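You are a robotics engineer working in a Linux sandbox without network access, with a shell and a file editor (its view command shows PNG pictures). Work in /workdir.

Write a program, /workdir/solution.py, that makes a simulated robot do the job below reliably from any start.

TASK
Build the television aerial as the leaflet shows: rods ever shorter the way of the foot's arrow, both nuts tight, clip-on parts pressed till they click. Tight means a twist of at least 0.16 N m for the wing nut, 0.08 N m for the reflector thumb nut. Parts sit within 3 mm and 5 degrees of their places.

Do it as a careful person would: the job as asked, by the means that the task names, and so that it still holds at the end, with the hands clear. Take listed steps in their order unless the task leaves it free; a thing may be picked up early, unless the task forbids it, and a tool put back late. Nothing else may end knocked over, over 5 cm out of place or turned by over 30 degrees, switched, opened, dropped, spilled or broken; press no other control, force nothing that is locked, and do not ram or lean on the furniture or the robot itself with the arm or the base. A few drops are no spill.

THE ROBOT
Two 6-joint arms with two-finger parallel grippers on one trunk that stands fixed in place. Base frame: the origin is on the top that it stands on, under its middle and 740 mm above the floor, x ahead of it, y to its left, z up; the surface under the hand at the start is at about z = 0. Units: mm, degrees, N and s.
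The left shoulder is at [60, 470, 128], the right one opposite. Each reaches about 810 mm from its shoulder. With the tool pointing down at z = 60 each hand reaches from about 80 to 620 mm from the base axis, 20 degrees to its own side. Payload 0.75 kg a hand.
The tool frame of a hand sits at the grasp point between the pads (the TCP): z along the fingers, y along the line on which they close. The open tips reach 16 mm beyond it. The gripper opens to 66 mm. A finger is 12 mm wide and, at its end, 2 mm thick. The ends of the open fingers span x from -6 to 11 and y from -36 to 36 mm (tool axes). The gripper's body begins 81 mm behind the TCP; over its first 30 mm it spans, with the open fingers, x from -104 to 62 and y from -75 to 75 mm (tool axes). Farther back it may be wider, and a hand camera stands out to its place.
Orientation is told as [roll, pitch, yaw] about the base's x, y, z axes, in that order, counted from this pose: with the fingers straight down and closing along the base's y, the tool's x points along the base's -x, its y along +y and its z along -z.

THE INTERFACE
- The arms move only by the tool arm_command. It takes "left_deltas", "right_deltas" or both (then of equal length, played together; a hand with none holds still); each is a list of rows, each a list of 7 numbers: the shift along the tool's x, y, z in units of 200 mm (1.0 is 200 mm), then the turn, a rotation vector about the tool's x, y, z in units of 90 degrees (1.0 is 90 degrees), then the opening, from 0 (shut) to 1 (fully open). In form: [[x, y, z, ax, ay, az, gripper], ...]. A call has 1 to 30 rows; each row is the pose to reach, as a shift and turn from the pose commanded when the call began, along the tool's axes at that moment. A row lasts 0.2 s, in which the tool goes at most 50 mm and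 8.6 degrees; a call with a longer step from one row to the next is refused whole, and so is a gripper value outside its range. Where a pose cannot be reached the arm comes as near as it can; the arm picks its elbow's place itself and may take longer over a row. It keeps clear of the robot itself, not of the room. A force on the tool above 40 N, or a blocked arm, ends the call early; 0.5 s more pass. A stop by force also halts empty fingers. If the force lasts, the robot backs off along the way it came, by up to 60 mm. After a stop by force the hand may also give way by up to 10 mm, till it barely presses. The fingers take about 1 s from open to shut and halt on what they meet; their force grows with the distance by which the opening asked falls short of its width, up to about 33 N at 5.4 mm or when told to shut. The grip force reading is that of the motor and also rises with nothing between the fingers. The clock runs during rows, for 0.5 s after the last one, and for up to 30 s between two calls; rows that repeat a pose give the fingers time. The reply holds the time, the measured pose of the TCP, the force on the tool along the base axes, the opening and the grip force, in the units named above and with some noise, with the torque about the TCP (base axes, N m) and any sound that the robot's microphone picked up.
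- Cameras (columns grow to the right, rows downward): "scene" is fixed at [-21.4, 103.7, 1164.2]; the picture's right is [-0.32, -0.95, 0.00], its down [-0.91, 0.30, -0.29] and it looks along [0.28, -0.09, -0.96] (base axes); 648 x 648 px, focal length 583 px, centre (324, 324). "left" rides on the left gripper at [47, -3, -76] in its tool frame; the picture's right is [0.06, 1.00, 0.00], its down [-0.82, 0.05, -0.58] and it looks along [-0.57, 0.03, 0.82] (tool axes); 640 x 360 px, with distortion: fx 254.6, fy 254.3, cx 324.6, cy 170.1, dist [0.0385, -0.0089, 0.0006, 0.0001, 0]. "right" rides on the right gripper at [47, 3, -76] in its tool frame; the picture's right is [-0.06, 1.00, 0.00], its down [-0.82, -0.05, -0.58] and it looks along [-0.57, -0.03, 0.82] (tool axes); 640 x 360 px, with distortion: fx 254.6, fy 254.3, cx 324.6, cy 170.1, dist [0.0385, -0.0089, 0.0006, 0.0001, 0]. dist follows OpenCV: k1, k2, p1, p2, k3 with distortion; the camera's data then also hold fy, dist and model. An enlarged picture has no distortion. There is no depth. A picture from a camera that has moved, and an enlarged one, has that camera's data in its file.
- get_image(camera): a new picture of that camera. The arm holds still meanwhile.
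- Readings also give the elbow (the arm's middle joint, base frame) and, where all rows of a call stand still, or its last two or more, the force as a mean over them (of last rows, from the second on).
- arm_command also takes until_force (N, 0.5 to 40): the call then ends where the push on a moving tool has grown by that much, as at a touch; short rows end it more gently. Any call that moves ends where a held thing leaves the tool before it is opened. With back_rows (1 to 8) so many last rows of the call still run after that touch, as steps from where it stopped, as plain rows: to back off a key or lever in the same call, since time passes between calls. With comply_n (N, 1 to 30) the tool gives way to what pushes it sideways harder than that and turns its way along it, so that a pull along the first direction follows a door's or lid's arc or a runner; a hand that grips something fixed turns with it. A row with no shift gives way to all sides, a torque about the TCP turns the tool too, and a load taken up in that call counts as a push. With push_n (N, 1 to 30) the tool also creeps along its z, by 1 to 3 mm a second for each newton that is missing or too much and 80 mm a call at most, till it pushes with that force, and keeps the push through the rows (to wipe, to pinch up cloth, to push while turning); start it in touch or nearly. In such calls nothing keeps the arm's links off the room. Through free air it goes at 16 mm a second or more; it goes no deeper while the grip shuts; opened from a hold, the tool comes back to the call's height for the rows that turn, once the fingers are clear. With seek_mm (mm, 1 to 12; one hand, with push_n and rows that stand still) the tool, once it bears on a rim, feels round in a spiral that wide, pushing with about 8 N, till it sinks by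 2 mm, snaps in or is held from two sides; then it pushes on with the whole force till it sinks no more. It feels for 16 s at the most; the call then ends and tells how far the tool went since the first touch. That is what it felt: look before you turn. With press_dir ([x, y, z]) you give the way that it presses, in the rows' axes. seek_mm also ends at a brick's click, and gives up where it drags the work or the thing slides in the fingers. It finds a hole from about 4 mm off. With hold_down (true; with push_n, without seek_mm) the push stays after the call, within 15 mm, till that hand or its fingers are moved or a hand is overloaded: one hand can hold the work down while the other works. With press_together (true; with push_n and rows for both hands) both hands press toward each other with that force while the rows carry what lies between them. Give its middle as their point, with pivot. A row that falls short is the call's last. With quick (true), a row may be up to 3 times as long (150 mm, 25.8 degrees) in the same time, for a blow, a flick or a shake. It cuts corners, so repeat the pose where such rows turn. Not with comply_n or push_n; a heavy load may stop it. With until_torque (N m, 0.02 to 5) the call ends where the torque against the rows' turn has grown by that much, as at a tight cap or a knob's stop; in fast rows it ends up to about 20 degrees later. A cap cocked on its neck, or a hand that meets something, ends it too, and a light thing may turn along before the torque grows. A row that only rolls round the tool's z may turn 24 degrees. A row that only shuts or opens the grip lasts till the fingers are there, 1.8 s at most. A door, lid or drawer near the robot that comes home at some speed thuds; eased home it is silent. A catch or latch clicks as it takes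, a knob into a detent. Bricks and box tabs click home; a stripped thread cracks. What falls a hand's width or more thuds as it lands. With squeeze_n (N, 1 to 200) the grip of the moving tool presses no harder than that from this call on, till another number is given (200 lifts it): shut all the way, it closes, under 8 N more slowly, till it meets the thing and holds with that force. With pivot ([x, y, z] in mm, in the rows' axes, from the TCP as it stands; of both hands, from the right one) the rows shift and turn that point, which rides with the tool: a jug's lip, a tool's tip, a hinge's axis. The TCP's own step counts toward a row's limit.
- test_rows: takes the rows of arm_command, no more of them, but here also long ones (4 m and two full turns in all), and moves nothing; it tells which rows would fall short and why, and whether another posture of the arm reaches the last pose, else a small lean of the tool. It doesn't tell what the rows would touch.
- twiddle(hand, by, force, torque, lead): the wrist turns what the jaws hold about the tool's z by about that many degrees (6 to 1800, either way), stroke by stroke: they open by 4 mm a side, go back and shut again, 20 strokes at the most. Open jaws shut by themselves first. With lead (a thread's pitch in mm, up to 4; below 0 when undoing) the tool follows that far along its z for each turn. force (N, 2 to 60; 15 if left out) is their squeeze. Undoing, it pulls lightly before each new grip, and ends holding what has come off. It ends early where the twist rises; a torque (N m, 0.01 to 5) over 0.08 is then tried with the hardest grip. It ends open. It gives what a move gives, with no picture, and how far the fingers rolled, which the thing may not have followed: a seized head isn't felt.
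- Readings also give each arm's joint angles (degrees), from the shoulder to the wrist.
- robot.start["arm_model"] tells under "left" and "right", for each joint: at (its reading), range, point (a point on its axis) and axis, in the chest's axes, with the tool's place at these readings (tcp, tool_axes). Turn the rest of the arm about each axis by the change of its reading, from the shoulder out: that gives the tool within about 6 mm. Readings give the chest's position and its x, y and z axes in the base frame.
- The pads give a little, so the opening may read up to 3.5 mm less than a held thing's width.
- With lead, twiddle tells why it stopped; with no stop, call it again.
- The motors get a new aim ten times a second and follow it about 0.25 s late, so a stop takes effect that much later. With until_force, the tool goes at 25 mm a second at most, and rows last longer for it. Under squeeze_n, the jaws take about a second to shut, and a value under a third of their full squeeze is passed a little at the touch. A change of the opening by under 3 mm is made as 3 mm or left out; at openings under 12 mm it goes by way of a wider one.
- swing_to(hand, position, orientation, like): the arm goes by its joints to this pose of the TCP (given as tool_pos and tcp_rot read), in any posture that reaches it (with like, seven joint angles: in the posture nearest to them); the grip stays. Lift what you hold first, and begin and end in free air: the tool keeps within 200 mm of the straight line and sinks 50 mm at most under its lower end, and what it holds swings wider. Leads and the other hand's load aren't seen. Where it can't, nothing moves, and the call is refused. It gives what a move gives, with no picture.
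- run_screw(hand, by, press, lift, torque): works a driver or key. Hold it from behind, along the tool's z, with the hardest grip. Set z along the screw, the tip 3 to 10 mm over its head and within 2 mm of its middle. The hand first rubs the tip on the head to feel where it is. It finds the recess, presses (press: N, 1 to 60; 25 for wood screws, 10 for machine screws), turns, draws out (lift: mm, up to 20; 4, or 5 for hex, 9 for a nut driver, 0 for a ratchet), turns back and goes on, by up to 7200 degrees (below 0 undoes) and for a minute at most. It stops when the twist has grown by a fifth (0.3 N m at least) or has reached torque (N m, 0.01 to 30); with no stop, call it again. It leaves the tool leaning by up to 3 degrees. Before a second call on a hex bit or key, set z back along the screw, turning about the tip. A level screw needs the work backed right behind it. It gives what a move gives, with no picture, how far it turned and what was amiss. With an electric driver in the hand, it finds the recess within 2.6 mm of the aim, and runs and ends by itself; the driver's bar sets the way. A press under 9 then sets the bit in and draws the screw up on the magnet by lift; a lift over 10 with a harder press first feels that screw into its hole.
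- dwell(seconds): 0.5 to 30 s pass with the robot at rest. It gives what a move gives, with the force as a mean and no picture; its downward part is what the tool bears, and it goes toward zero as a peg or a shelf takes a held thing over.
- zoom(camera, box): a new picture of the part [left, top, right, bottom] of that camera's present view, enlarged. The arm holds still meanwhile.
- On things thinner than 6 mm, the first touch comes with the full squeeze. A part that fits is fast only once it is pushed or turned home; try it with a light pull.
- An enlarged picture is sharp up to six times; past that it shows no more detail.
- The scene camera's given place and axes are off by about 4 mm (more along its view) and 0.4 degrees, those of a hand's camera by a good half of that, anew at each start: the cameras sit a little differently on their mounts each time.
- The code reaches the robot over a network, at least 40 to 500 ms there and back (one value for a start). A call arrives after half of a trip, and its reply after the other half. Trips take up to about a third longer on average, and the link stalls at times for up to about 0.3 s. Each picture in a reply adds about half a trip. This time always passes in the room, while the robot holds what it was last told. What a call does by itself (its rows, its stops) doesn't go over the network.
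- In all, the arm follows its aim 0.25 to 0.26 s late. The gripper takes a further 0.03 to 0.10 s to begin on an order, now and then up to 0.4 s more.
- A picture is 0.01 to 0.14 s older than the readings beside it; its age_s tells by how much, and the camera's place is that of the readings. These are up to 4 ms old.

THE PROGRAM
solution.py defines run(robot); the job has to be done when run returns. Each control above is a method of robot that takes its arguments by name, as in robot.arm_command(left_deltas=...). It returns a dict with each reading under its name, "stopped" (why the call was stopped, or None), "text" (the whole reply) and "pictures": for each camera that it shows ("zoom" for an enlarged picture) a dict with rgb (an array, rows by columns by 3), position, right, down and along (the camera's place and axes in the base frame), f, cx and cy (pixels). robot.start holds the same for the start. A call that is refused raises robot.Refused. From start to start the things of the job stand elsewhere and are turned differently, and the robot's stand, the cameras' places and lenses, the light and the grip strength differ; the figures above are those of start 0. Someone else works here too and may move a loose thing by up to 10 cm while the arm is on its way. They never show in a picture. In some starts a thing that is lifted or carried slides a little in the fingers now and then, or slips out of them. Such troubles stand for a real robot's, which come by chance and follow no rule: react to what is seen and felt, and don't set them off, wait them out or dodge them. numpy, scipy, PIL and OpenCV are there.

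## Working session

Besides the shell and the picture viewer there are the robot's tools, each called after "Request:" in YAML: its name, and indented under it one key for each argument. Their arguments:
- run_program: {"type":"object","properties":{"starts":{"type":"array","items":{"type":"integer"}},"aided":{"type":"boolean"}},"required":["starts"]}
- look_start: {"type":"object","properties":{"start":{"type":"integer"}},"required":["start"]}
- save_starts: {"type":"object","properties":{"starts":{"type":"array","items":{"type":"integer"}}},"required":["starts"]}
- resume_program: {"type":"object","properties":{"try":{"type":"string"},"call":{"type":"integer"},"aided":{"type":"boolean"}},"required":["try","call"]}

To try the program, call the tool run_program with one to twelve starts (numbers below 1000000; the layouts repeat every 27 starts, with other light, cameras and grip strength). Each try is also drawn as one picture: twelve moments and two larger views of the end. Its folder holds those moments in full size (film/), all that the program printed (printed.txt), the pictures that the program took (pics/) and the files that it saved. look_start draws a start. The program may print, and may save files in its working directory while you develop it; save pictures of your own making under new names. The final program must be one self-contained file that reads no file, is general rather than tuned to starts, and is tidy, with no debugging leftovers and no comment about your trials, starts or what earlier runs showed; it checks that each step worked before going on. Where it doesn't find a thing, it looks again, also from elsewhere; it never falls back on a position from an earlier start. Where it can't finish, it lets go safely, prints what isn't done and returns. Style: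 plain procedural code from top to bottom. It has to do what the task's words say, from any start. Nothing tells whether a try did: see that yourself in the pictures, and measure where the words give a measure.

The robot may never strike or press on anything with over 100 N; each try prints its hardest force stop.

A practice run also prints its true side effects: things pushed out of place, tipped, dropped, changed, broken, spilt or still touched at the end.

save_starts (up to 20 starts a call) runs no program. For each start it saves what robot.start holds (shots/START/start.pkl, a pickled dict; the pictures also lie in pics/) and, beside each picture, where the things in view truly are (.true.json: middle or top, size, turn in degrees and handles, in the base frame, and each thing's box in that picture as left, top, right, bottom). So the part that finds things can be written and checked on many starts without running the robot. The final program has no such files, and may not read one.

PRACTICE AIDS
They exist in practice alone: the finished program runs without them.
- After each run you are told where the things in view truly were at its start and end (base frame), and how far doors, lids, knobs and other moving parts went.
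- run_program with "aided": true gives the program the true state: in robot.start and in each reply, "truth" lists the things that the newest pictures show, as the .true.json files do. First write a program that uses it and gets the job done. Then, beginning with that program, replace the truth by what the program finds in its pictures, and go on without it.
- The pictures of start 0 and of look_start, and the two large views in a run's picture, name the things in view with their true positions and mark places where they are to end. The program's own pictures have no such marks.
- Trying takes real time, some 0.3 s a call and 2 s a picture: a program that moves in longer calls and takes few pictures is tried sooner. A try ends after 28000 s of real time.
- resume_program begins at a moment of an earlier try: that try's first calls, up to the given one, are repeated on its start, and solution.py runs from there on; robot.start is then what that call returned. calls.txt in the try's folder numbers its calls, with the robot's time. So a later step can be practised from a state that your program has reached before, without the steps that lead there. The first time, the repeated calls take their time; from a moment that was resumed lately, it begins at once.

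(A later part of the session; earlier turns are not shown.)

```bash
cd /workdir && ls && wc -l src/*.py && cat src/80_plan.py
```

```text
cal005.pkl
dims.json
exp
pics
runs
shots
solution.py
src
start0
tools
worlds
   133 src/00_kin.py
    99 src/10_solids.py
   126 src/20_parts.py
   232 src/30_vision.py
   108 src/40_space.py
   343 src/50_arm.py
   108 src/60_look.py
   347 src/70_find.py
   195 src/75_survey.py
   286 src/80_plan.py
   248 src/85_measure.py
   210 src/88_handle.py
   250 src/89_fasten.py
    73 src/90_job.py
  2758 total


# ---------------------------------------------------------------- planning how a part is taken, turned and brought

FITTED = ["foot"]   # what has been built so far; each of its parts knows its "seat" on the one under it
LEANS = np.arange(0, 360, 10)
ALL_ROUND = [rot(EZ, angle) @ EX for angle in range(0, 180, 30)]
# A pinch: the point between the pads, the way they close, the width there, how far the tips reach past the point,
# and the most that the hand may lean when the part is fitted in this hold.
PINCHES = {"mast": [((0, 0, 60), EX, 20, 6, 60), ((0, 0, 45), EX, 20, 6, 60), ((0, 0, 60), EY, 20, 6, -1),
                    ((0, 0, 97), EY, 22, 4, 30)],
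           "boom": [((0, 0, -4.5), EY, 15, 3.5, 30)] + [((x, 0, -7.5), EZ, 15, 4, 95) for x in (-75, 64)],
           "clamp": [((0, 0, -2), EY, 22, 3.5, 30), ((0, 0, -1), EX, 30, 3, -1)]
           + [((0, y, z), EX, 30, 2, -1) for y in (-9, 9) for z in (-4.5, 0)] + [((x, 0, -1), EY, 22, 2, -1) for x in (-9, 9)],
           "wing nut": [((0, 0, 5.5), EY, 13.8, 3.5, 0), ((0, 0, 7), EY, 13.8, 1.5, -1)]
           + [((0, 0, 12.5), rot(EZ, roll) @ EX, 35.5, bite, -1) for roll in (-16, -8, 0, 8, 16) for bite in (3.3, 4.4, 5.5)]
           + [((0, 0, z), EX, 35.5, 1.5, -1) for z in (9, 12.5)] + [((0, 0, 7), EZ, 14, bite, -1) for bite in (3.3, 1, -1.5)]
           + [((0, 0, 3), rot(EZ, yaw) @ EY, 13.8, 2, -1) for yaw in (-40, -20, 20, 40)],
           "reflector": [((-34, 0, 78), EX, 12, 8, 20), ((-34, 0, 63), EY, 14.6, 4, 60), ((-10, 0, -3), EY, 22, 4, 40)],
           "thumb nut": [((0, 0, z), axis, 16.1, bite, most) for axis in ALL_ROUND
                         for z, bite, most in ((9.5, 3, 30), (7.5, 1.5, -1))]
           + [((0, 0, 7), EZ, 14, bite, -1) for bite in (3, -2)],
           "dipole": [((0, 0, 17), EX, 38, 6, 30), ((0, 0, 19.5), EY, 44, 3, -1), ((0, 0, -6), EY, 21.9, 3, -1)],
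           "balun": [((0, 0, z), axis, 9.4, bite, most) for axis in ALL_ROUND for z, bite, most in ((22, 4, 30), (18, 2.5, -1))],
           "lid": [((0, 0, z), axis, width, bite, most) for axis, width in ((EX, 43.1), (EY, 49.1))
                   for z, bite, most in ((-1, 3, 30), (0.5, 2, -1), (-4.5, 2, -1))],
           "cap": [((0, 0, z), axis, 16, bite, most) for axis in ALL_ROUND for z, bite, most in ((9.5, 4, 30), (7, 2.5, -1))]
           + [((0, 0, 8.5), EZ, 17, bite, -1) for bite in (4, -2)],
           **{colour: [((0, 0, 8), EX, 14, 4, 20)] + [((x, 0, z), EY, 21.9, 2.5, -1) for x in (-5, 5) for z in (-5.5, -4.2, -2.5)]
              for colour in RODS}}
# The ways in which a part may be put down, and by how many degrees it may be off them when it is let go.
RESTS = {"mast": ([ON_SIDE, ON_SIDE.T], 0), "boom": ([UPRIGHT], 0), "clamp": ([UPRIGHT, ON_SIDE, ON_SIDE.T], 10),
         "wing nut": ([UPRIGHT] + [ON_SIDE @ rot(EZ, roll) for roll in (-12, 12)], 20),
         "reflector": ([UPRIGHT], 0), "thumb nut": ([UPRIGHT, ON_SIDE], 10), "dipole": ([UPRIGHT, ON_END, ON_END.T], 0),
         "balun": ([UPRIGHT], 40), "lid": ([UPRIGHT, ON_SIDE, ON_END], 0), "cap": ([UPRIGHT, ON_SIDE], 20),
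         **{colour: ([UPRIGHT, ON_END, ON_END.T], 10) for colour in RODS}}
HOLDS = {}                                # name -> all the ways to hold that part
SHUNNED = {name: [] for name in STEPS}    # name -> the holds that have been tried on it without getting it anywhere


def place_of(name, turn=0):
    parent, place = STEPS[name][:2]
    return (WORLD[parent]["T"] if parent in FITTED else place_of(parent)) @ pose(place, rot(EZ, turn))


def places_of(name):
    return [place_of(name, turn) for turn in range(0, 360, STEPS[name][2])]


def planned(name):
    return body_at(place_of(name), SHAPES[name])


def stand_off(tool):
    """How far back along its fingers a hand begins and ends a grasp: less up on the aerial, where the arms are stretched."""
    return np.where(tool[..., 2, 3] > 120, 22.0, 45.0)


def drawn_back(tool, share=1.0):
    out = tool.copy()
    out[..., :3, 3] -= share * stand_off(tool)[..., None] * tool[..., :3, 2]
    return out


def holds_of(name):
    """Every pinch at every lean and either way round, for each hand; "T" is the tool's pose in the part's frame."""
    if name not in HOLDS:
        part, holds = [body_at(np.eye(4), SHAPES[name])], []
        for (point, axis, width, bite, most), sign, lean in itertools.product(PINCHES[name], (1, -1), LEANS):
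            along = rot(axis, lean) @ (EY if axis[2] else -EZ)
            T = frame(point, sign * axis, along) @ pose(bite * EZ - PAD)
            clear = all(clearance(finger_bodies(T @ pose(-back * EZ), width + 5), part, 1) >= 1 for back in (0, 8, 20))
            tips = np.array([T @ (x, s * (width / 2 + 3), PAD[2] + 0.3, 1) for x in (-2, 9.3) for s in (1, -1)])
            holds.append({"T": T, "tips": tips, "width": width,
                          "clear": clear and clearance([body_at(T, PALM)], part, 4) >= 4,
                          "fits": -along[2] >= np.cos(np.radians(max(most, 0) + 1)) and most >= 0})
        HOLDS[name] = [dict(hold, hand=hand) for hand in HANDS for hold in holds]
    return HOLDS[name]


def reach_costs(name, poses, rise=20):
    """For each pose of the part and each hold, how awkward that is; infinite out of reach or too near the bench."""
    if len(poses) > 24:
        return np.vstack([reach_costs(name, poses[i:i + 24], rise) for i in range(0, len(poses), 24)])
    holds = holds_of(name)
    costs = np.full((len(poses), len(holds)), np.inf)
    for hand in HANDS:
        index = np.array([i for i, hold in enumerate(holds) if hold["clear"] and hold["hand"] == hand])
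        tools = poses[:, None] @ np.array([holds[i]["T"] for i in index])
        rows, columns = np.nonzero(tools[..., 2, 2] < 0.1)
        tools = tools[rows, columns]
        room = joint_room(joints_for(hand, np.array([tools, drawn_back(tools), shifted(tools, rise * EZ)]))).min(0)
        palm = (tools[:, 2, :3] @ PALM["corners"].T).min(1) + tools[:, 2, 3]
        tips = (np.array([holds[i]["tips"] for i in index])[columns] @ poses[rows, :3].transpose(0, 2, 1)).reshape(-1, 3)
        tip = (tips[:, 2] - support_height(tips)).reshape(len(rows), -1).min(1) if len(rows) else 0
        cost = (1.2 * np.arccos(np.minimum(-tools[:, 2, 2], 1)) + 0.15 * np.maximum(12 - room, 0)
                + 0.1 * np.maximum(25 - palm, 0) + 1.5 * np.abs(tools[:, 2, 1]))
        good = (room > 0.5) & (palm > 9) & (tip > 0.6)
        costs[rows[good], index[columns[good]]] = cost[good]
    return costs


def finger_room(name, T, hold, obstacles):
    """How far each finger can stand off the part at T while the hand comes and goes; None if it cannot."""
    hand, tool, part = hold["hand"], T @ hold["T"], [body_at(T, SHAPES[name])]
    if hand_fits(hand, tool, hold["width"], obstacles, 0.6, 5):
        for room in (6, 4, 2.5):
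            width = hold["width"] + 2 * room
            way_in = (hand_fits(hand, drawn_back(tool, t), width, obstacles, 0.6 + 4 * t, 5) for t in (0, 0.2, 0.4, 0.7, 1))
            if all(way_in) and clearance(finger_bodies(tool, width), part, 1) >= 1:
                return room
    return None


def way_out(name, T, hold, obstacles):
    """The shift that takes the held part from T into free air: straight up, or else up and back along the fingers."""
    hand, tool, shape = hold["hand"], T @ hold["T"], SHAPES[name]
    under = [WORLD["board"], WORLD["tray"]] + [WORLD[n] for n in FITTED if clearance([body_at(T, shape)], [WORLD[n]], 2) < 2]
    above = [body for body in obstacles if not any(body is other for other in under)]
    for shift, things in ((40 * EZ, above), (22 * EZ - 35 * tool[:3, 2], obstacles), (6 * EZ - 50 * tool[:3, 2], obstacles)):
        end, load = shifted(tool, shift), [body_at(shifted(T, shift), shape)]
        if (all(clearance([body_at(shifted(T, t * shift), shape)], things, 0) > -0.7 for t in np.linspace(0.1, 0.9, 9))
                and clearance(load, obstacles + link_bodies(hand, joints_for(hand, end)), 4) >= 4
                and all(hand_fits(hand, shifted(tool, t * shift), hold["width"], obstacles, 3 * t, 5) for t in (0.3, 0.6, 1))):
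            return shift
    return None


def stop_at(name, T, hold, obstacles, fitting=False):
    """How the hand takes or leaves the part at T in this hold, and what that adds to the cost; None if it cannot."""
    room = finger_room(name, T, hold, obstacles)
    out = room and (EZ if fitting else way_out(name, T, hold, obstacles))
    if out is None:
        return None
    return {"T": T, "hold": hold, "opening": hold["width"] + 2 * room, "out": out,
            "cost": {6: 0, 4: 0.3, 2.5: 1}[room] + 0.5 * (1 - unit(out)[2])}


def allowed(stop):
    """Whether the robot itself lets the hand go to the stop."""
    if "allowed" not in stop:
        tool = stop["T"] @ stop["hold"]["T"]
        stop["allowed"] = guard_allows(stop["hold"]["hand"], tool, stand_off(tool))
    return stop["allowed"]


def awkwardness(name, obstacles):
    """The cost of the easiest way to take the part as it lies; infinite if there is none."""
    T, best = WORLD[name]["T"], np.inf
    costs = reach_costs(name, T[None])[0]
    for i in np.argsort(costs):
        if costs[i] < best - 0.1 and (stop := stop_at(name, T, holds_of(name)[i], obstacles)) and allowed(stop):
            best = min(best, costs[i] + stop["cost"])
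    return best


def loose_near(body, reach, *but):
    """The loose parts within reach of the body, the nearest first."""
    gaps = {name: clearance([WORLD[name]], [body], reach) for name in STEPS if name in WORLD and name not in [*FITTED, *but]}
    return sorted((name for name in gaps if gaps[name] < reach), key=gaps.get)


def in_the_way(name, waiting):
    """The loose parts that had better go before this one is taken."""
    near, now = loose_near(WORLD[name], 70, name, *waiting), awkwardness(name, standing(name) + fixtures())
    enough = max(awkwardness(name, standing(name, *near) + fixtures()) + 1, 2) if near and now > 2 else now
    if now <= enough:
        return []
    for other in near[::-1]:
        fewer = [n for n in near if n != other]
        near = fewer if awkwardness(name, standing(name, *fewer) + fixtures()) <= enough else near
    return sorted(near, key=lambda other: awkwardness(other, standing(other) + fixtures()))


def shut_in_by(name):
    """The later parts that would be hard to get at once this one is fitted."""
    others, lasting = [], standing(*(n for n in STEPS if n not in FITTED)) + fixtures()
    for other in loose_near(planned(name), 170, name):
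        then = awkwardness(other, lasting + [planned(name)])
        if then > 1.5 and then > awkwardness(other, lasting) + 0.3:
            others.append(other)
    return others


def free_spots(name, avoided):
    """Spots of the bench with much room round them: some for both hands and some on each side."""
    grid = np.array([(x, y, 0.0) for x in range(110, 481, 15) for y in range(-510, 511, 15)])
    ring = 22 * np.array([rot(EZ, angle) @ EX for angle in range(0, 360, 45)])
    heights = support_height((grid[:, None] + ring).reshape(-1, 3)).reshape(len(grid), -1)
    grid[:, 2] = heights[:, 0]
    points = np.vstack([apply(b["T"], b["shape"]["probes"]) for b in standing(name) + robot_stands() + avoided])
    points = points[(points[:, 2] > 10) & (points[:, 2] < 250)]
    room = np.minimum(cKDTree(points[:, :2]).query(grid[:, :2])[0], 130) * (np.ptp(heights, axis=1) < 1)
    reach = np.array([np.linalg.norm((grid - SHOULDER[hand])[:, :2], axis=1) for hand in HANDS])
    spots = []
    for worth in (room - np.maximum(reach.max(0) - 490, 0), *(room - 0.4 * np.abs(r - 380) for r in reach)):
        for _ in range(3):
            spots.append(grid[np.argmax(worth)])
            worth[np.linalg.norm(grid - spots[-1], axis=1) < 60] = -np.inf
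    return spots


def bench_poses(name, avoided=()):
    """Poses in which the part can be put down on free spots; one way is that in which it lies now."""
    shape, rests, now, poses = SHAPES[name], RESTS[name][0], WORLD[name]["T"][:3, :3], []
    rests = rests + [now] * all(rest[2] @ now[2] < 0.97 for rest in rests)
    for spot, rest, yaw in itertools.product(free_spots(name, list(avoided)), rests, range(0, 360, 30)):
        R = rot(EZ, yaw) @ rest
        T = pose(spot - R @ (shape["centre"] if name != "reflector" else [-15, 0, 0]), R)
        T[2, 3] += spot[2] - lowest(body_at(T, shape))
        poses.append(T)
    return poses


def lies_free(name, T, obstacles):
    """Whether the part can be put down at T, clear of all else and on one level."""
    points = apply(T, SHAPES[name]["probes"])
    low = points[points[:, 2] < points[:, 2].min() + 12]
    return (np.ptp(support_height(low)) < 1 and clearance([body_at(shifted(T, 2 * EZ), SHAPES[name])], obstacles, 1) >= 1
            and clearance([body_at(shifted(T, 12 * EZ), SHAPES[name])], obstacles, 10) >= 10)


def best_legs(costs, first_goal, slack):
    """The cheapest way from pose 0 to a goal, as legs (from pose, hold, to pose, hold that the hand stands as there)."""
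    to_go = np.where(np.arange(len(costs)) >= first_goal, 0.0, np.inf)
    holds, rounds = np.arange(costs.shape[1]), []
    for _ in range(4):
        options = costs + to_go[:, None]
        options[0] = np.inf
        ends, value, stands = options.argmin(0), options.min(0), holds.copy()
        on_bench = options[:first_goal].argmin(0), options[:first_goal].min(0)
        for steps in range(-slack // 10, slack // 10 + 1):
            other = holds - holds % len(LEANS) + (holds + steps) % len(LEANS)
            better = on_bench[1][other] + 0.25 * steps ** 2 < value
            ends[better], stands[better] = on_bench[0][other][better], other[better]
            value[better] = on_bench[1][other][better] + 0.25 * steps ** 2
        totals = costs[:first_goal] + value
        to_go = np.r_[totals.min(1) + 3, to_go[first_goal:]]
        rounds.append((totals.argmin(1), ends, stands))
    legs, at = [], 0
    while np.isfinite(to_go[0]) and at < first_goal:
        best, ends, stands = rounds.pop()
        legs.append((at, best[at], ends[best[at]], stands[best[at]]))
        at = legs[-1][2]
    return legs


def first_leg(name, goals, fitting):
    """The first leg of the best way to bring the part to one of the goals, by way of the bench if need be; or None."""
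    holds, obstacles = holds_of(name), standing(name) + fixtures()
    for direct in (True, False):
        poses = np.array([WORLD[name]["T"], *([] if direct else bench_poses(name)), *goals])
        costs, first_goal, stops = reach_costs(name, poses), len(poses) - len(goals), {}
        np.add.at(costs[0], SHUNNED[name], 0.7)
        if fitting:
            costs[first_goal:] = np.where([hold["fits"] for hold in holds],
                                          2 * reach_costs(name, poses[first_goal:], STEPS[name][3] + 14), np.inf)
        while legs := best_legs(costs, first_goal, RESTS[name][1]):
            visits = [stop for leg in legs for stop in (leg[:2], leg[2:])]
            unchecked = [stop for stop in visits if stop not in stops]
            if not unchecked:
                barred = next((stop for stop in visits if not allowed(stops[stop])), None)
                if barred is None:
                    return {"index": legs[0][1], "from": stops[visits[0]], "to": stops[visits[1]], "last": len(legs) == 1}
                costs[barred] = np.inf
            for at, hold in dict.fromkeys(unchecked):
                at_place = fitting and at >= first_goal
                if at > 0 and not at_place and not lies_free(name, poses[at], obstacles):
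                    costs[at] = np.inf
                    break
                stop = stops[at, hold] = stop_at(name, poses[at], holds[hold], obstacles, at_place)
                costs[at, hold] += stop["cost"] if stop else np.inf
    return None


def plan(name, fitting):
    """The first leg of the way to the part's place, or else to a spot well out of the way; or None."""
    for hand in HANDS:
        forget_trim(hand)
    if not fitting:
        return first_leg(name, bench_poses(name, [WORLD[name], *(planned(n) for n in STEPS if n not in FITTED)]), False)
    leg = first_leg(name, places_of(name), True)
    if leg is None and name == "boom" and "seat" not in WORLD[name]:
        # A boom on its side may have to be laid on the mast the wrong way round, to be taken from above there.
        return first_leg(name, [place_of(name, 180)], True)
    return leg
```

```bash
cd /workdir && cat src/88_handle.py
```

```text
# ---------------------------------------------------------------- taking, putting down and fitting

def pad_point(hand):
    return apply(ARM[hand]["T"], PAD)


def grips(hand):
    """Whether the fingers are as far apart as the part is wide."""
    return -6.2 < ARM[hand]["width"] - ARM[hand]["hold"]["width"] < 3


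def check_grip(hand):
    if not grips(hand):
        raise Trouble(f"the {ARM[hand]['held']} is not in the fingers")


def skim(hand, tool):
    """Lowers fingertips that are just over the bench till they touch it, so that they get hold of a thin edge that lies on it."""
    height = min(map(lowest, finger_bodies(tool, ARM[hand]["opening"]))) - support_height(pad_point(hand)[None])[0]
    if height < 2.2:
        move(hand, shifted(tool, -(height + 3.0) * EZ), 1.5, free=False)


def pick_up(name, stop):
    """Goes over the part, measures it once more, grips and lifts it, and measures how it sits in the fingers."""
    hold, body, opening = stop["hold"], WORLD[name], stop["opening"]
    hand, before = hold["hand"], body["T"]
    arm, above = ARM[hand], drawn_back(before @ hold["T"])
    wide = FULL_WIDTH if hand_fits(hand, above, FULL_WIDTH, standing() + fixtures(), 8) else opening
    set_fingers(hand, min(wide, arm["opening"]))
    travel(hand, above)
    set_fingers(hand, wide)
    body.pop("seat", None)
    observe(part_views(hand_camera(hand), body), name, search=4)
    if body["support"] < 0.5 or gap(before, body["T"])[0] > 10:
        body["T"] = before
        raise Trouble(f"the {name} does not lie as it did")
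    body["T"] = like_before(name, body["T"], before)
    if clearance(finger_bodies(body["T"] @ hold["T"], opening - 2), standing(name), 0) < -1:
        raise Trouble(f"there is no room for the fingers at the {name}")
    set_fingers(hand, opening)
    arm.update(taken=dict(stop, T=body["T"]), hold=hold, among=opening)
    tool = body["T"] @ hold["T"]
    settle(hand, tool @ pose(-16 * EZ), (2.0, 1.5, 4.0))
    if np.abs(settle(hand, tool, (1.5, 1.5, 1.1), free=False)).max() > 2.8:
        raise Trouble(f"the fingers do not get to the {name}")
    if name == "wing nut" and abs(body["T"][2, 0]) > 0.15:
        skim(hand, tool)
    set_fingers(hand, 0, squeeze_n=SOFT.get(name, 200))
    arm.update(held=name, grip=inv(hold["T"]))
    body.pop("group", None)
    check_grip(hand)
    move(hand, shifted(tool, stop["out"]), 4.0)
    check_grip(hand)
    camera = hand_camera(hand)
    observe([hand_view(camera, pad_point(hand), size) for size in (60, 220)], search=3)


def farthest_move(hand, shift, pace):
    """Shifts the hand by as much of this as it can reach."""
    ends = [shifted(ARM[hand]["T"], share * shift) for share in np.linspace(1, 0, 9)]
    move(hand, next((T for T in ends if joint_room(joints_for(hand, T)) > -2), ends[-1]), pace)


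def let_go(hand, opening):
    """Opens the fingers and draws the hand back along them."""
    arm = ARM[hand]
    arm["held"] = None
    set_fingers(hand, opening, squeeze_n=200)
    arm["among"] = None
    ends = [arm["T"] @ pose(-back * EZ) for back in (45, 35, 28)]
    end = next((T for T in ends if hand_fits(hand, T, opening, standing() + fixtures(), 4)), drawn_back(arm["T"]))
    farthest_move(hand, end[:3, 3] - arm["T"][:3, 3], 5.0)


def put_down(hand, stop):
    """Lowers the held part onto the bench at the stop and lets go."""
    arm, name = ARM[hand], ARM[hand]["held"]
    tool = stop["T"] @ stop["hold"]["T"]
    tool = shifted(tool, EZ * (lowest(body_at(stop["T"], SHAPES[name])) - lowest(body_at(tool @ arm["grip"], SHAPES[name]))))
    travel(hand, shifted(tool, stop["out"]))
    check_grip(hand)
    move(hand, shifted(tool, -1.5 * EZ), 2.5, free=False)
    WORLD[name]["T"] = stop["T"]
    let_go(hand, stop["opening"])


def fetch(name, fitting, waiting=()):
    """Takes the part, by way of the bench if need be, till it can be brought where it is to go. Gives the stop there.

    Parts that are in its way are put aside first; the waiting ones are those that it is itself in the way of."""
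    for _ in range(9):
        locate(name)
        blocking = in_the_way(name, waiting) if len(waiting) < 3 else []
        if blocking:
            put_aside(blocking[0], (*waiting, name))
            continue
        leg = plan(name, fitting)
        if leg is None:
            WORLD[name].pop("seat", None)
            raise Trouble(f"there is no way to take the {name}")
        SHUNNED[name] += [leg["index"] - leg["index"] % len(LEANS) + (leg["index"] + k) % len(LEANS) for k in (-1, 0, 1)]
        pick_up(name, leg["from"])
        if leg["last"]:
            return leg["to"]
        put_down(leg["to"]["hold"]["hand"], leg["to"])
        del SHUNNED[name][-3:]
    raise Trouble(f"the {name} does not come to lie as it should")


def put_aside(name, waiting=()):
    stop = fetch(name, False, waiting)
    put_down(stop["hold"]["hand"], stop)
    del SHUNNED[name][-3:]
    locate(name)


def empty_hand(hand):
    """After trouble: puts back what is still held, and takes the fingers out from among things."""
    arm, name = ARM[hand], ARM[hand]["held"]
    if name and grips(hand) and not posture_is_free(hand, arm["q"], 4):
        farthest_move(hand, 35 * EZ, 4.0)
    if name and grips(hand):
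        put_down(hand, arm["taken"])
    elif name or arm["among"]:
        let_go(hand, max(arm["among"], arm["width"] + 4))
        if name:
            WORLD[name]["T"] = laid_down(WORLD[name]["T"], SHAPES[name], middle(WORLD[name]) + EZ)


def over_place(hand, turn, height):
    """The tool's pose that has the held part so high over its place."""
    arm = ARM[hand]
    return place_of(arm["held"], turn) @ pose(height * EZ) @ inv(arm["grip"])


def offset(name, turn):
    """Where the part is, as seen from its place."""
    return inv(place_of(name, turn)) @ WORLD[name]["T"]


def beside_place(hand, turn):
    """A pose of the tool a little over and beside the place, from which its camera sees where the part is to go."""
    arm, name = ARM[hand], ARM[hand]["held"]
    parent, _, _, entry = STEPS[name]
    aim, points = apply(place_of(name), entry * EZ), apply(WORLD[parent]["T"], SHAPES[parent]["probes"])
    points = points[np.argsort(np.linalg.norm(points - aim, axis=1))[:120:2]]
    over, obstacles, options = over_place(hand, turn, entry + 14), standing() + fixtures(), []
    for mm, angle in [(0, 0), *itertools.product((14, 26), range(0, 360, 45))]:
        T = shifted(over, mm * rot(EZ, angle) @ EX)
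        load = [body_at(T @ arm["grip"], SHAPES[name])]
        if hand_fits(hand, T, arm["width"], obstacles, 7, 9) and clearance(load, obstacles, 7) >= 7:
            seen = seen_share(hand, T, arm["width"], points, load + [WORLD[n] for n in FITTED])
            options.append((seen - mm / 250 - max(12 - joint_room(joints_for(hand, T)), 0) / 20, T))
    return max(options, key=lambda option: option[0], default=(0, over))[1]


def watch(hand, turn):
    """Takes the other hand to where it sees the held part and its place."""
    name = ARM[hand]["held"]
    parent, _, _, entry = STEPS[name]
    seated = over_place(hand, turn, 0)
    coming = finger_bodies(seated, FULL_WIDTH) + [body_at(seated, PALM), body_at(place_of(name, turn), SHAPES[name])]
    station(OTHER[hand], apply(place_of(name), entry * EZ), [WORLD[name], WORLD[parent]], coming)


def take_aim(hand, turn):
    """Measures with both cameras how the held part stands to its place, and brings it over that."""
    name = ARM[hand]["held"]
    entry = STEPS[name][3]
    for _ in range(5):
        before, aim = ARM[hand]["grip"], (apply(place_of(name), entry * EZ) + apply(WORLD[name]["T"], (entry - 14) * EZ)) / 2
        if observe(close_views(aim), search=5) < 0.5:
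            watch(hand, turn)
        elif max(gap(before, ARM[hand]["grip"])) < 2.5:
            break
    else:
        raise Trouble(f"the {name} and its place are not to be made out")
    settle(hand, over_place(hand, turn, entry + 9), (1.5, 1.5, 4))
    check_grip(hand)


def lower_into_place(hand, turn, enough):
    """Lowers the part gently till it is no more than so high over its place, lifting it a little where it catches."""
    name, caught, aside, drift = ARM[hand]["held"], 0, np.zeros(3), np.zeros(3)
    height = entry = STEPS[name][3]
    take_aim(hand, turn)
    while caught < 16:
        move(hand, shifted(over_place(hand, turn, max(height - 7, enough - 6)), aside), 1.5, free=False)
        check_grip(hand)
        if not enough <= offset(name, turn)[2, 3] <= height - 2.5:
            observe(close_views(apply(place_of(name), entry * EZ)), search=3)
        reached = offset(name, turn)[2, 3]
        if reached < enough:
            return
        if reached > height - 2.5:
            caught += 1
            miss = (WORLD[name]["T"] - place_of(name))[:3, 3] * [1, 1, 0]
            drift = np.clip(drift + 0.4 * (miss - aside - drift), -1.2, 1.2)
            aside = 0.08 * caught * rot(EZ, 137.5 * caught) @ EX - drift
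            if caught % 4 == 0 and reached > entry - 4:
                move(hand, over_place(hand, turn, entry + 14), 4.0)
                move(hand, beside_place(hand, turn), 4.0)
                take_aim(hand, turn)
            else:
                move(hand, shifted(over_place(hand, turn, reached + 4), aside), 3.0)
        height = min(reached, height)
    raise Trouble(f"the {name} does not go into its place")
```

```bash
cd /workdir && cat src/89_fasten.py src/90_job.py
```

```text
# ---------------------------------------------------------------- pressing home and screwing down

CLICKING = ("mast", "dipole", "lid", "cap", *RODS)
NUTS = {"wing nut": 0.8, "thumb nut": 0.7}   # the pitch of each one's thread
# For turning a nut or pushing on a part: how high over its place the fingertips start, and how far apart they are.
TOUCHES = {"wing nut": (3.5, 46), "thumb nut": (6.5, 23), "mast": (101, 24), "boom": (4, 56), "dipole": (12, 4),
           "lid": (8, 26), "cap": (23, 4), **{colour: (18, 4) for colour in RODS}}


def bearing(hand, newtons):
    """What to add to the joints' command so that the fingertips bear straight down with that force."""
    poses = pose_for(hand, ARM[hand]["q"] + np.vstack([np.zeros(6), np.eye(6)]))
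    heights = poses[:, 2] @ np.r_[PAD, 1]
    return newtons * (heights[0] - heights[1:]) * np.degrees(np.degrees(0.001)) / STIFFNESS


def clicks_due(name):
    """How many clicks are still to come in this step: its part's own, and one for each part that has popped off."""
    return (name in CLICKING) + RIG["heard"].count("pop") - RIG["heard"].count("snap")


def press(hand, name):
    """Bears down ever harder till there is a click, and eases off to a light touch, lest the part be pulled off again.

    With the part in the fingers it stops short of the force limit, and of pushing them down along the part."""
    arm, due, top = ARM[hand], clicks_due(name), pad_point(hand)[2]
    touching = command_for(hand, arm["q"], np.tanh(30 * bearing(hand, 1)))
    for newtons in range(6, 31 if arm["held"] else 39, 4):
        if clicks_due(name) < due or arm["held"] and (np.linalg.norm(arm["force"]) > 29 or top - pad_point(hand)[2] > 8):
            break
        play(hand, [touching + bearing(hand, newtons + rise) for rise in (-2, 0, 0)])
    arm["goal"] = arm["q"]
    play(hand, list(np.linspace(arm["sent"], touching, 4)[1:]))


def swivelled(hand, q, degrees, point):
    """The posture with the hand rolled clockwise, in which the wrist keeps a point of the tool where it is at q."""
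    rolled = q + np.eye(6)[5] * SIDE[hand] * degrees
    at = pose_for(hand, np.vstack([q, rolled, rolled + np.eye(6)[3:5]]))[:, :3] @ np.r_[point, 1]
    rolled[3:5] += np.linalg.lstsq((at[2:] - at[1]).T, at[0] - at[1])[0]
    return rolled


def swivel(hand, degrees, point, newtons=0):
    """Rolls the hand about a point between its pads, bearing down meanwhile; shoulder and elbow stay as they are."""
    arm = ARM[hand]
    postures = [swivelled(hand, arm["goal"], angle, point) for angle in np.linspace(0, degrees, int(abs(degrees) / 16) + 2)[1:]]
    ahead, arm["goal"] = arm["sent"] - arm["goal"], postures[-1]
    commands = [q + ahead + bearing(hand, newtons) for q in postures]
    play(hand, commands + ([postures[-1] + ahead] if newtons else []), quick=True)


def touching_poses(name, stroke):
    """Hands and poses of the tool over a fitted part's place from which it can roll through the stroke, the best first."""
    height, opening = TOUCHES[name]
    place, obstacles, any_way = place_of(name), standing(name) + fixtures(), name in ROUND or opening < 10
    wings = np.degrees(rotvec(inv(place) @ WORLD[name]["T"])[2]) if name in NUTS else 90
    yaws = range(0, 360, 15) if any_way else wings + np.array([0, 180, -12, 12, 168, 192])
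    leans = [(0, 0), *itertools.product(range(4, 25 if any_way else 9, 4), range(0, 360, 30))]
    holds = np.array([pose(height * EZ, rot(rot(EZ, azimuth) @ EX, lean) @ rot(EZ, yaw) @ FINGERS_DOWN) @ pose(-PAD)
                      for lean, azimuth in leans for yaw in yaws])
    rolls = pose(PAD) @ joint_turn(2, np.linspace(0, stroke, 7)) @ pose(-PAD)
    strokes = holds[:, None] @ rolls
    slant = np.degrees(np.arccos(-holds[:, 2, 2])) + 100 * np.abs(strokes[:, :, 2, 1]).max(1)
    options = []
    for hand in HANDS:
        qs = joints_for(hand, place @ strokes)
        room = np.minimum(joint_room(qs).min(1), joint_room(joints_for(hand, drawn_back(place @ holds))))
        costs = slant + np.maximum(12 - room, 0) + np.linalg.norm(pad_point(hand) - place[:3, 3]) / 15
        reached = (room > 0.5) & (np.abs(qs[:, -1, 5] - qs[:, 0, 5]) < stroke + 30)
        options += [(costs[i], hand, i) for i in np.flatnonzero(reached)]
    for _, hand, i in sorted(options):
        if all(hand_fits(hand, place @ T, opening, obstacles, 1.0, 3) for T in strokes[i, [0, 6, 3, 1, 5, 2, 4]]):
            yield hand, holds[i]


def reach_part(name, stroke):
    """Brings a hand's fingertips round a nut or over a part, while the other hand watches. Gives that hand, or None."""
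    height, opening = TOUCHES[name]
    for hand, hold in itertools.islice(touching_poses(name, stroke), 8):
        set_fingers(hand, min(max(opening, 23), ARM[hand]["opening"]))
        if try_travel(hand, drawn_back(place_of(name) @ hold), 100):
            aim, tool = apply(place_of(name), height * EZ), place_of(name) @ hold
            set_fingers(hand, max(opening, 23))
            ARM[hand]["among"] = opening
            coming = finger_bodies(tool, FULL_WIDTH) + [body_at(tool, TURNING_PALM)]
            station(OTHER[hand], aim, [WORLD[name], WORLD[STEPS[name][0]]], coming)
            observe(close_views(aim), search=4)
            set_fingers(hand, opening)
            settle(hand, place_of(name) @ hold, (2, 2, 1.5) if name in NUTS else (1.3, 1.3, 3))
            return hand
    return None


def seat_height(name):
    return WORLD[name]["seat"][2, 3] - STEPS[name][1][2]


def turn_nut(name, degrees, stroke, pace, squeeze, firm):
    """Turns a nut stroke by stroke, by so many degrees or till the twist has been firm in two grips out of three.

    Gives the twist in N m that it has borne in two of the last grips."""
    hand, point, angle, peaks = reach_part(name, stroke), PAD - 4 * EZ, 0, [0, 0, 0]
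    if hand is None:
        raise Trouble(f"no hand can turn the {name}")
    arm, body, opening = ARM[hand], WORLD[name], TOUCHES[name][1]
    while degrees > 0 and np.median(peaks[-3:]) < firm:
        set_fingers(hand, opening, squeeze_n=200)
        if angle > stroke - 24:
            swivel(hand, -angle, point)
            angle = 0
        if np.abs(settle(hand, pose_for(hand, arm["goal"]), (2.5, 2.5, 1.7))).max() > 2.8:
            break
        set_fingers(hand, 0, squeeze_n=squeeze)
        peaks.append(0)
        while angle < stroke and peaks[-1] < firm and 8 < arm["width"] < 19:
            step = min(pace if peaks[-2] < firm else 12, stroke - angle)
            swivel(hand, step, point, 4 * (seat_height(name) > STEPS[name][3] - 3))
            angle, degrees, peaks[-1] = angle + step, degrees - step, max(peaks[-1], -arm["torque"] @ arm["T"][:3, 2])
            height = max(seat_height(name) - NUTS[name] * step / 360, 0)
            body["seat"] = pose(STEPS[name][1] + height * EZ, body["seat"][:3, :3] @ rot(EZ, -step))
        if not 8 < arm["width"] < 19:
            break
    let_go(hand, opening)
    return sorted(peaks[-6:])[-2]


def best_start(name, views, starts, mm, degrees):
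    """Fits a part that is on the aerial from each of these poses on, and keeps the one that the views bear out best."""
    body, results = WORLD[name], []
    for start in starts:
        body["T"] = start
        fit(views, [body], [body], [tie(None, body, mm, degrees)], WORLD.values(), rounds=(10, 6, 4), most=120)
        results.append(dict(body))
    body.update(max(results, key=lambda result: result["support"] * min(result["seen"] / 60, 1)))


def measure_seat(name, astray):
    """Measures how a part that has been put on stands to its place; one that may be astray is sought further round it."""
    body, parent = WORLD[name], WORLD[STEPS[name][0]]
    views = close_views(apply(place_of(name), STEPS[name][3] * EZ))
    body["T"] = parent["T"] @ body["seat"]
    observe(views, name, search=4)
    seated, yaws = parent["T"] @ pose(STEPS[name][1], body["seat"][:3, :3]), range(0, 180, 15) if name == "wing nut" else [0]
    starts = [body["T"]] + [seated @ pose(height * EZ, rot(EZ, yaw)) for yaw in yaws for height in (0, 2.5, 5)]
    best_start(name, views, starts, 1.2, (2, 2, 8))
    if astray and body["support"] < 0.7:
        dice, tilt = np.random.default_rng(len(POOR_EYES)), min(12, 400 / body["shape"]["radius"])
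        starts = [body["T"]] + [seated @ pose((x, 0, 1)) for x in range(-36, 37, 2)]
        starts += [seated @ pose(dice.uniform(0, STEPS[name][3] + 2) * EZ) @ small_pose(
            dice.normal(size=6) * [3, 3, 0, tilt, tilt, 60 if name == "wing nut" else tilt]) for _ in range(60)]
        best_start(name, views, starts, 6, 15)
    body["seat"] = inv(parent["T"]) @ body["T"]
    observe(views, name)
    body["seat"] = inv(parent["T"]) @ body["T"]
    return inv(place_of(name)) @ like_before(name, body["T"], place_of(name))


def look_again_at(name):
    for hand in HANDS:
        station(hand, apply(place_of(name), STEPS[name][3] * EZ), [WORLD[name], WORLD[STEPS[name][0]]])
    return measure_seat(name, True)


def found_on_aerial(name):
    """Looks for a lost part round its place on the aerial."""
    if STEPS[name][0] not in FITTED:
        return False
    WORLD[name] = body_at(place_of(name), SHAPES[name], seat=pose(STEPS[name][1]))
    FITTED.append(name)
    try:
        look_again_at(name)
    finally:
        FITTED.remove(name)
        body = WORLD.pop(name)
    points = apply(body["T"], body["shape"]["probes"])
    if body["support"] > 0.6 and all(depth_outside(SHAPES[n], apply(inv(WORLD[n]["T"]), points)).min() > -2 for n in FITTED):
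        WORLD[name] = body
    return name in WORLD


def sits_well(name, error, highest):
    body, askew = WORLD[name], np.degrees(np.linalg.norm(rotvec(error)[:2 if STEPS[name][2] < 180 else 3]))
    return (body["support"] > 0.55 and np.hypot(*error[:2, 3]) < 2.4 and error[2, 3] < highest
            and askew < 4 + 50 / body["shape"]["radius"])


def check_seat(name, highest):
    """Gives how high a part sits over its place. If that is too high, or it is askew or gone, it counts as loose again."""
    body, seat = WORLD[name], WORLD[name]["seat"]
    error = measure_seat(name, False)
    if not sits_well(name, error, highest):
        body["seat"] = seat
        take_stock()
        error = look_again_at(name)
    if sits_well(name, error, highest):
        return error[2, 3]
    FITTED.remove(name)
    if body["support"] <= 0.55:
        WORLD[name] = body_at(laid_down(body["T"], body["shape"], middle(body) + EZ), body["shape"])
    raise Trouble(f"the {name} does not sit in its place")


def tighten(name):
    """The thumb nut is run down in long, light strokes that lean past the reflector, and then made tight in short ones."""
    entry, height = STEPS[name][3], seat_height(name)
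    if name == "wing nut":
        tight = turn_nut(name, 3600, 180, 45, 200, 0.36) > 0.3
    else:
        if height > 0.7:
            turn_nut(name, 360 * (height + 0.3) / NUTS[name], 80, 80, 12, np.inf)
            height = check_seat(name, entry + 1)
        tight = height < 1.0 and turn_nut(name, 360, 32, 16, 200, 0.2) > 0.145
    if check_seat(name, entry + 1) > 1.0 or not tight:
        raise Trouble(f"the {name} is not tight")


def press_home(name):
    """While a click is due, pushes from above on the step's part, and then on those that may have popped off."""
    for part in [name, name] + FITTED[-2::-1] * ("pop" in RIG["heard"]):
        if clicks_due(name) > 0 and part in TOUCHES and part not in NUTS and (hand := reach_part(part, 0)):
            move(hand, shifted(pose_for(hand, ARM[hand]["goal"]), -8 * EZ), 1.5, free=False)
            press(hand, name)
            let_go(hand, TOUCHES[part][1])
            set_fingers(hand, max(TOUCHES[part][1], 23))
    if name in CLICKING and RIG["heard"].rfind("snap") <= RIG["heard"].rfind("pop"):
        FITTED.remove(name)
        raise Trouble(f"the {name} does not click")


def fit_part(name):
    """Fetches the part, puts it into its place and checks that it sits there."""
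    stop = fetch(name, True)
    hand, entry = stop["hold"]["hand"], STEPS[name][3]
    turn = round(np.degrees(rotvec(inv(place_of(name)) @ stop["T"])[2]) / 30) * 30
    forget_trim(hand)
    travel(hand, beside_place(hand, turn))
    check_grip(hand)
    watch(hand, turn)
    lower_into_place(hand, turn, entry - 0.75 if name in NUTS else 2.8 if name in RODS else 4.0)
    if name in CLICKING and name not in SOFT:
        press(hand, name)
    height = offset(name, turn)[2, 3] if name in NUTS else 0
    seat = pose(STEPS[name][1] + height * EZ, rot(EZ, turn if name in ("boom", "wing nut") else 0))
    FITTED.append(name)
    WORLD[name].update(seat=seat, group="aerial")
    let_go(hand, stop["opening"])
    check_seat(name, entry + 1 if name in NUTS else 4.0 if name in CLICKING else 2.0)


# ---------------------------------------------------------------- the job

def attempt(what, step, *arguments):
    """Tells whether the step has worked; if not, prints why."""
    try:
        step(*arguments)
    except Exception as trouble:
        print(f"{what}: {trouble}")
        return False
    return True


def set_down_here(hand):
    """The last resort: lowers what is held till it stands on something, and lets go."""
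    arm = ARM[hand]
    if arm["held"]:
        body = WORLD[arm["held"]]
        things, drop = standing() + fixtures(), 0.0
        while drop < lowest(body) and clearance([body_at(shifted(body["T"], -drop * EZ), body["shape"])], things, 1) >= 1:
            drop += 2
        attempt("setting down", farthest_move, hand, -drop * EZ, 3.0)
        let_go(hand, arm["width"] + 10)


def empty_hands():
    for hand in HANDS:
        if not any(attempt("putting back", empty_hand, hand) for _ in range(3)):
            attempt("letting go", set_down_here, hand)


def do_step(name, tries):
    """One step of the leaflet; after a try that has not worked, it begins with a look at the whole bench."""
    if tries:
        take_stock()
    else:
        RIG["heard"] = ""
    if name not in FITTED:
        for other in shut_in_by(name) if tries < 3 else ():
            put_aside(other)
        fit_part(name)
    if name in NUTS:
        tighten(name)
    press_home(name)


def build():
    """Goes through the leaflet's steps, each till it has worked. Gives the parts that are not done."""
    to_do = list(STEPS)
    while to_do:
        for tries in range(12):
            if attempt(to_do[0], do_step, to_do[0], tries):
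                break
            empty_hands()
        else:
            break
        to_do.pop(0)
    return to_do


def prepare():
    WORLD.clear()
    survey()
    search(list(STEPS))


def run(robot):
    connect(robot)
    to_do = build() if any(attempt("survey", prepare) for _ in range(3)) else list(STEPS)
    for hand in HANDS:
        attempt("going to rest", rest, hand)
    print("Not done: " + ", ".join(to_do) if to_do else "The aerial is built.")
```

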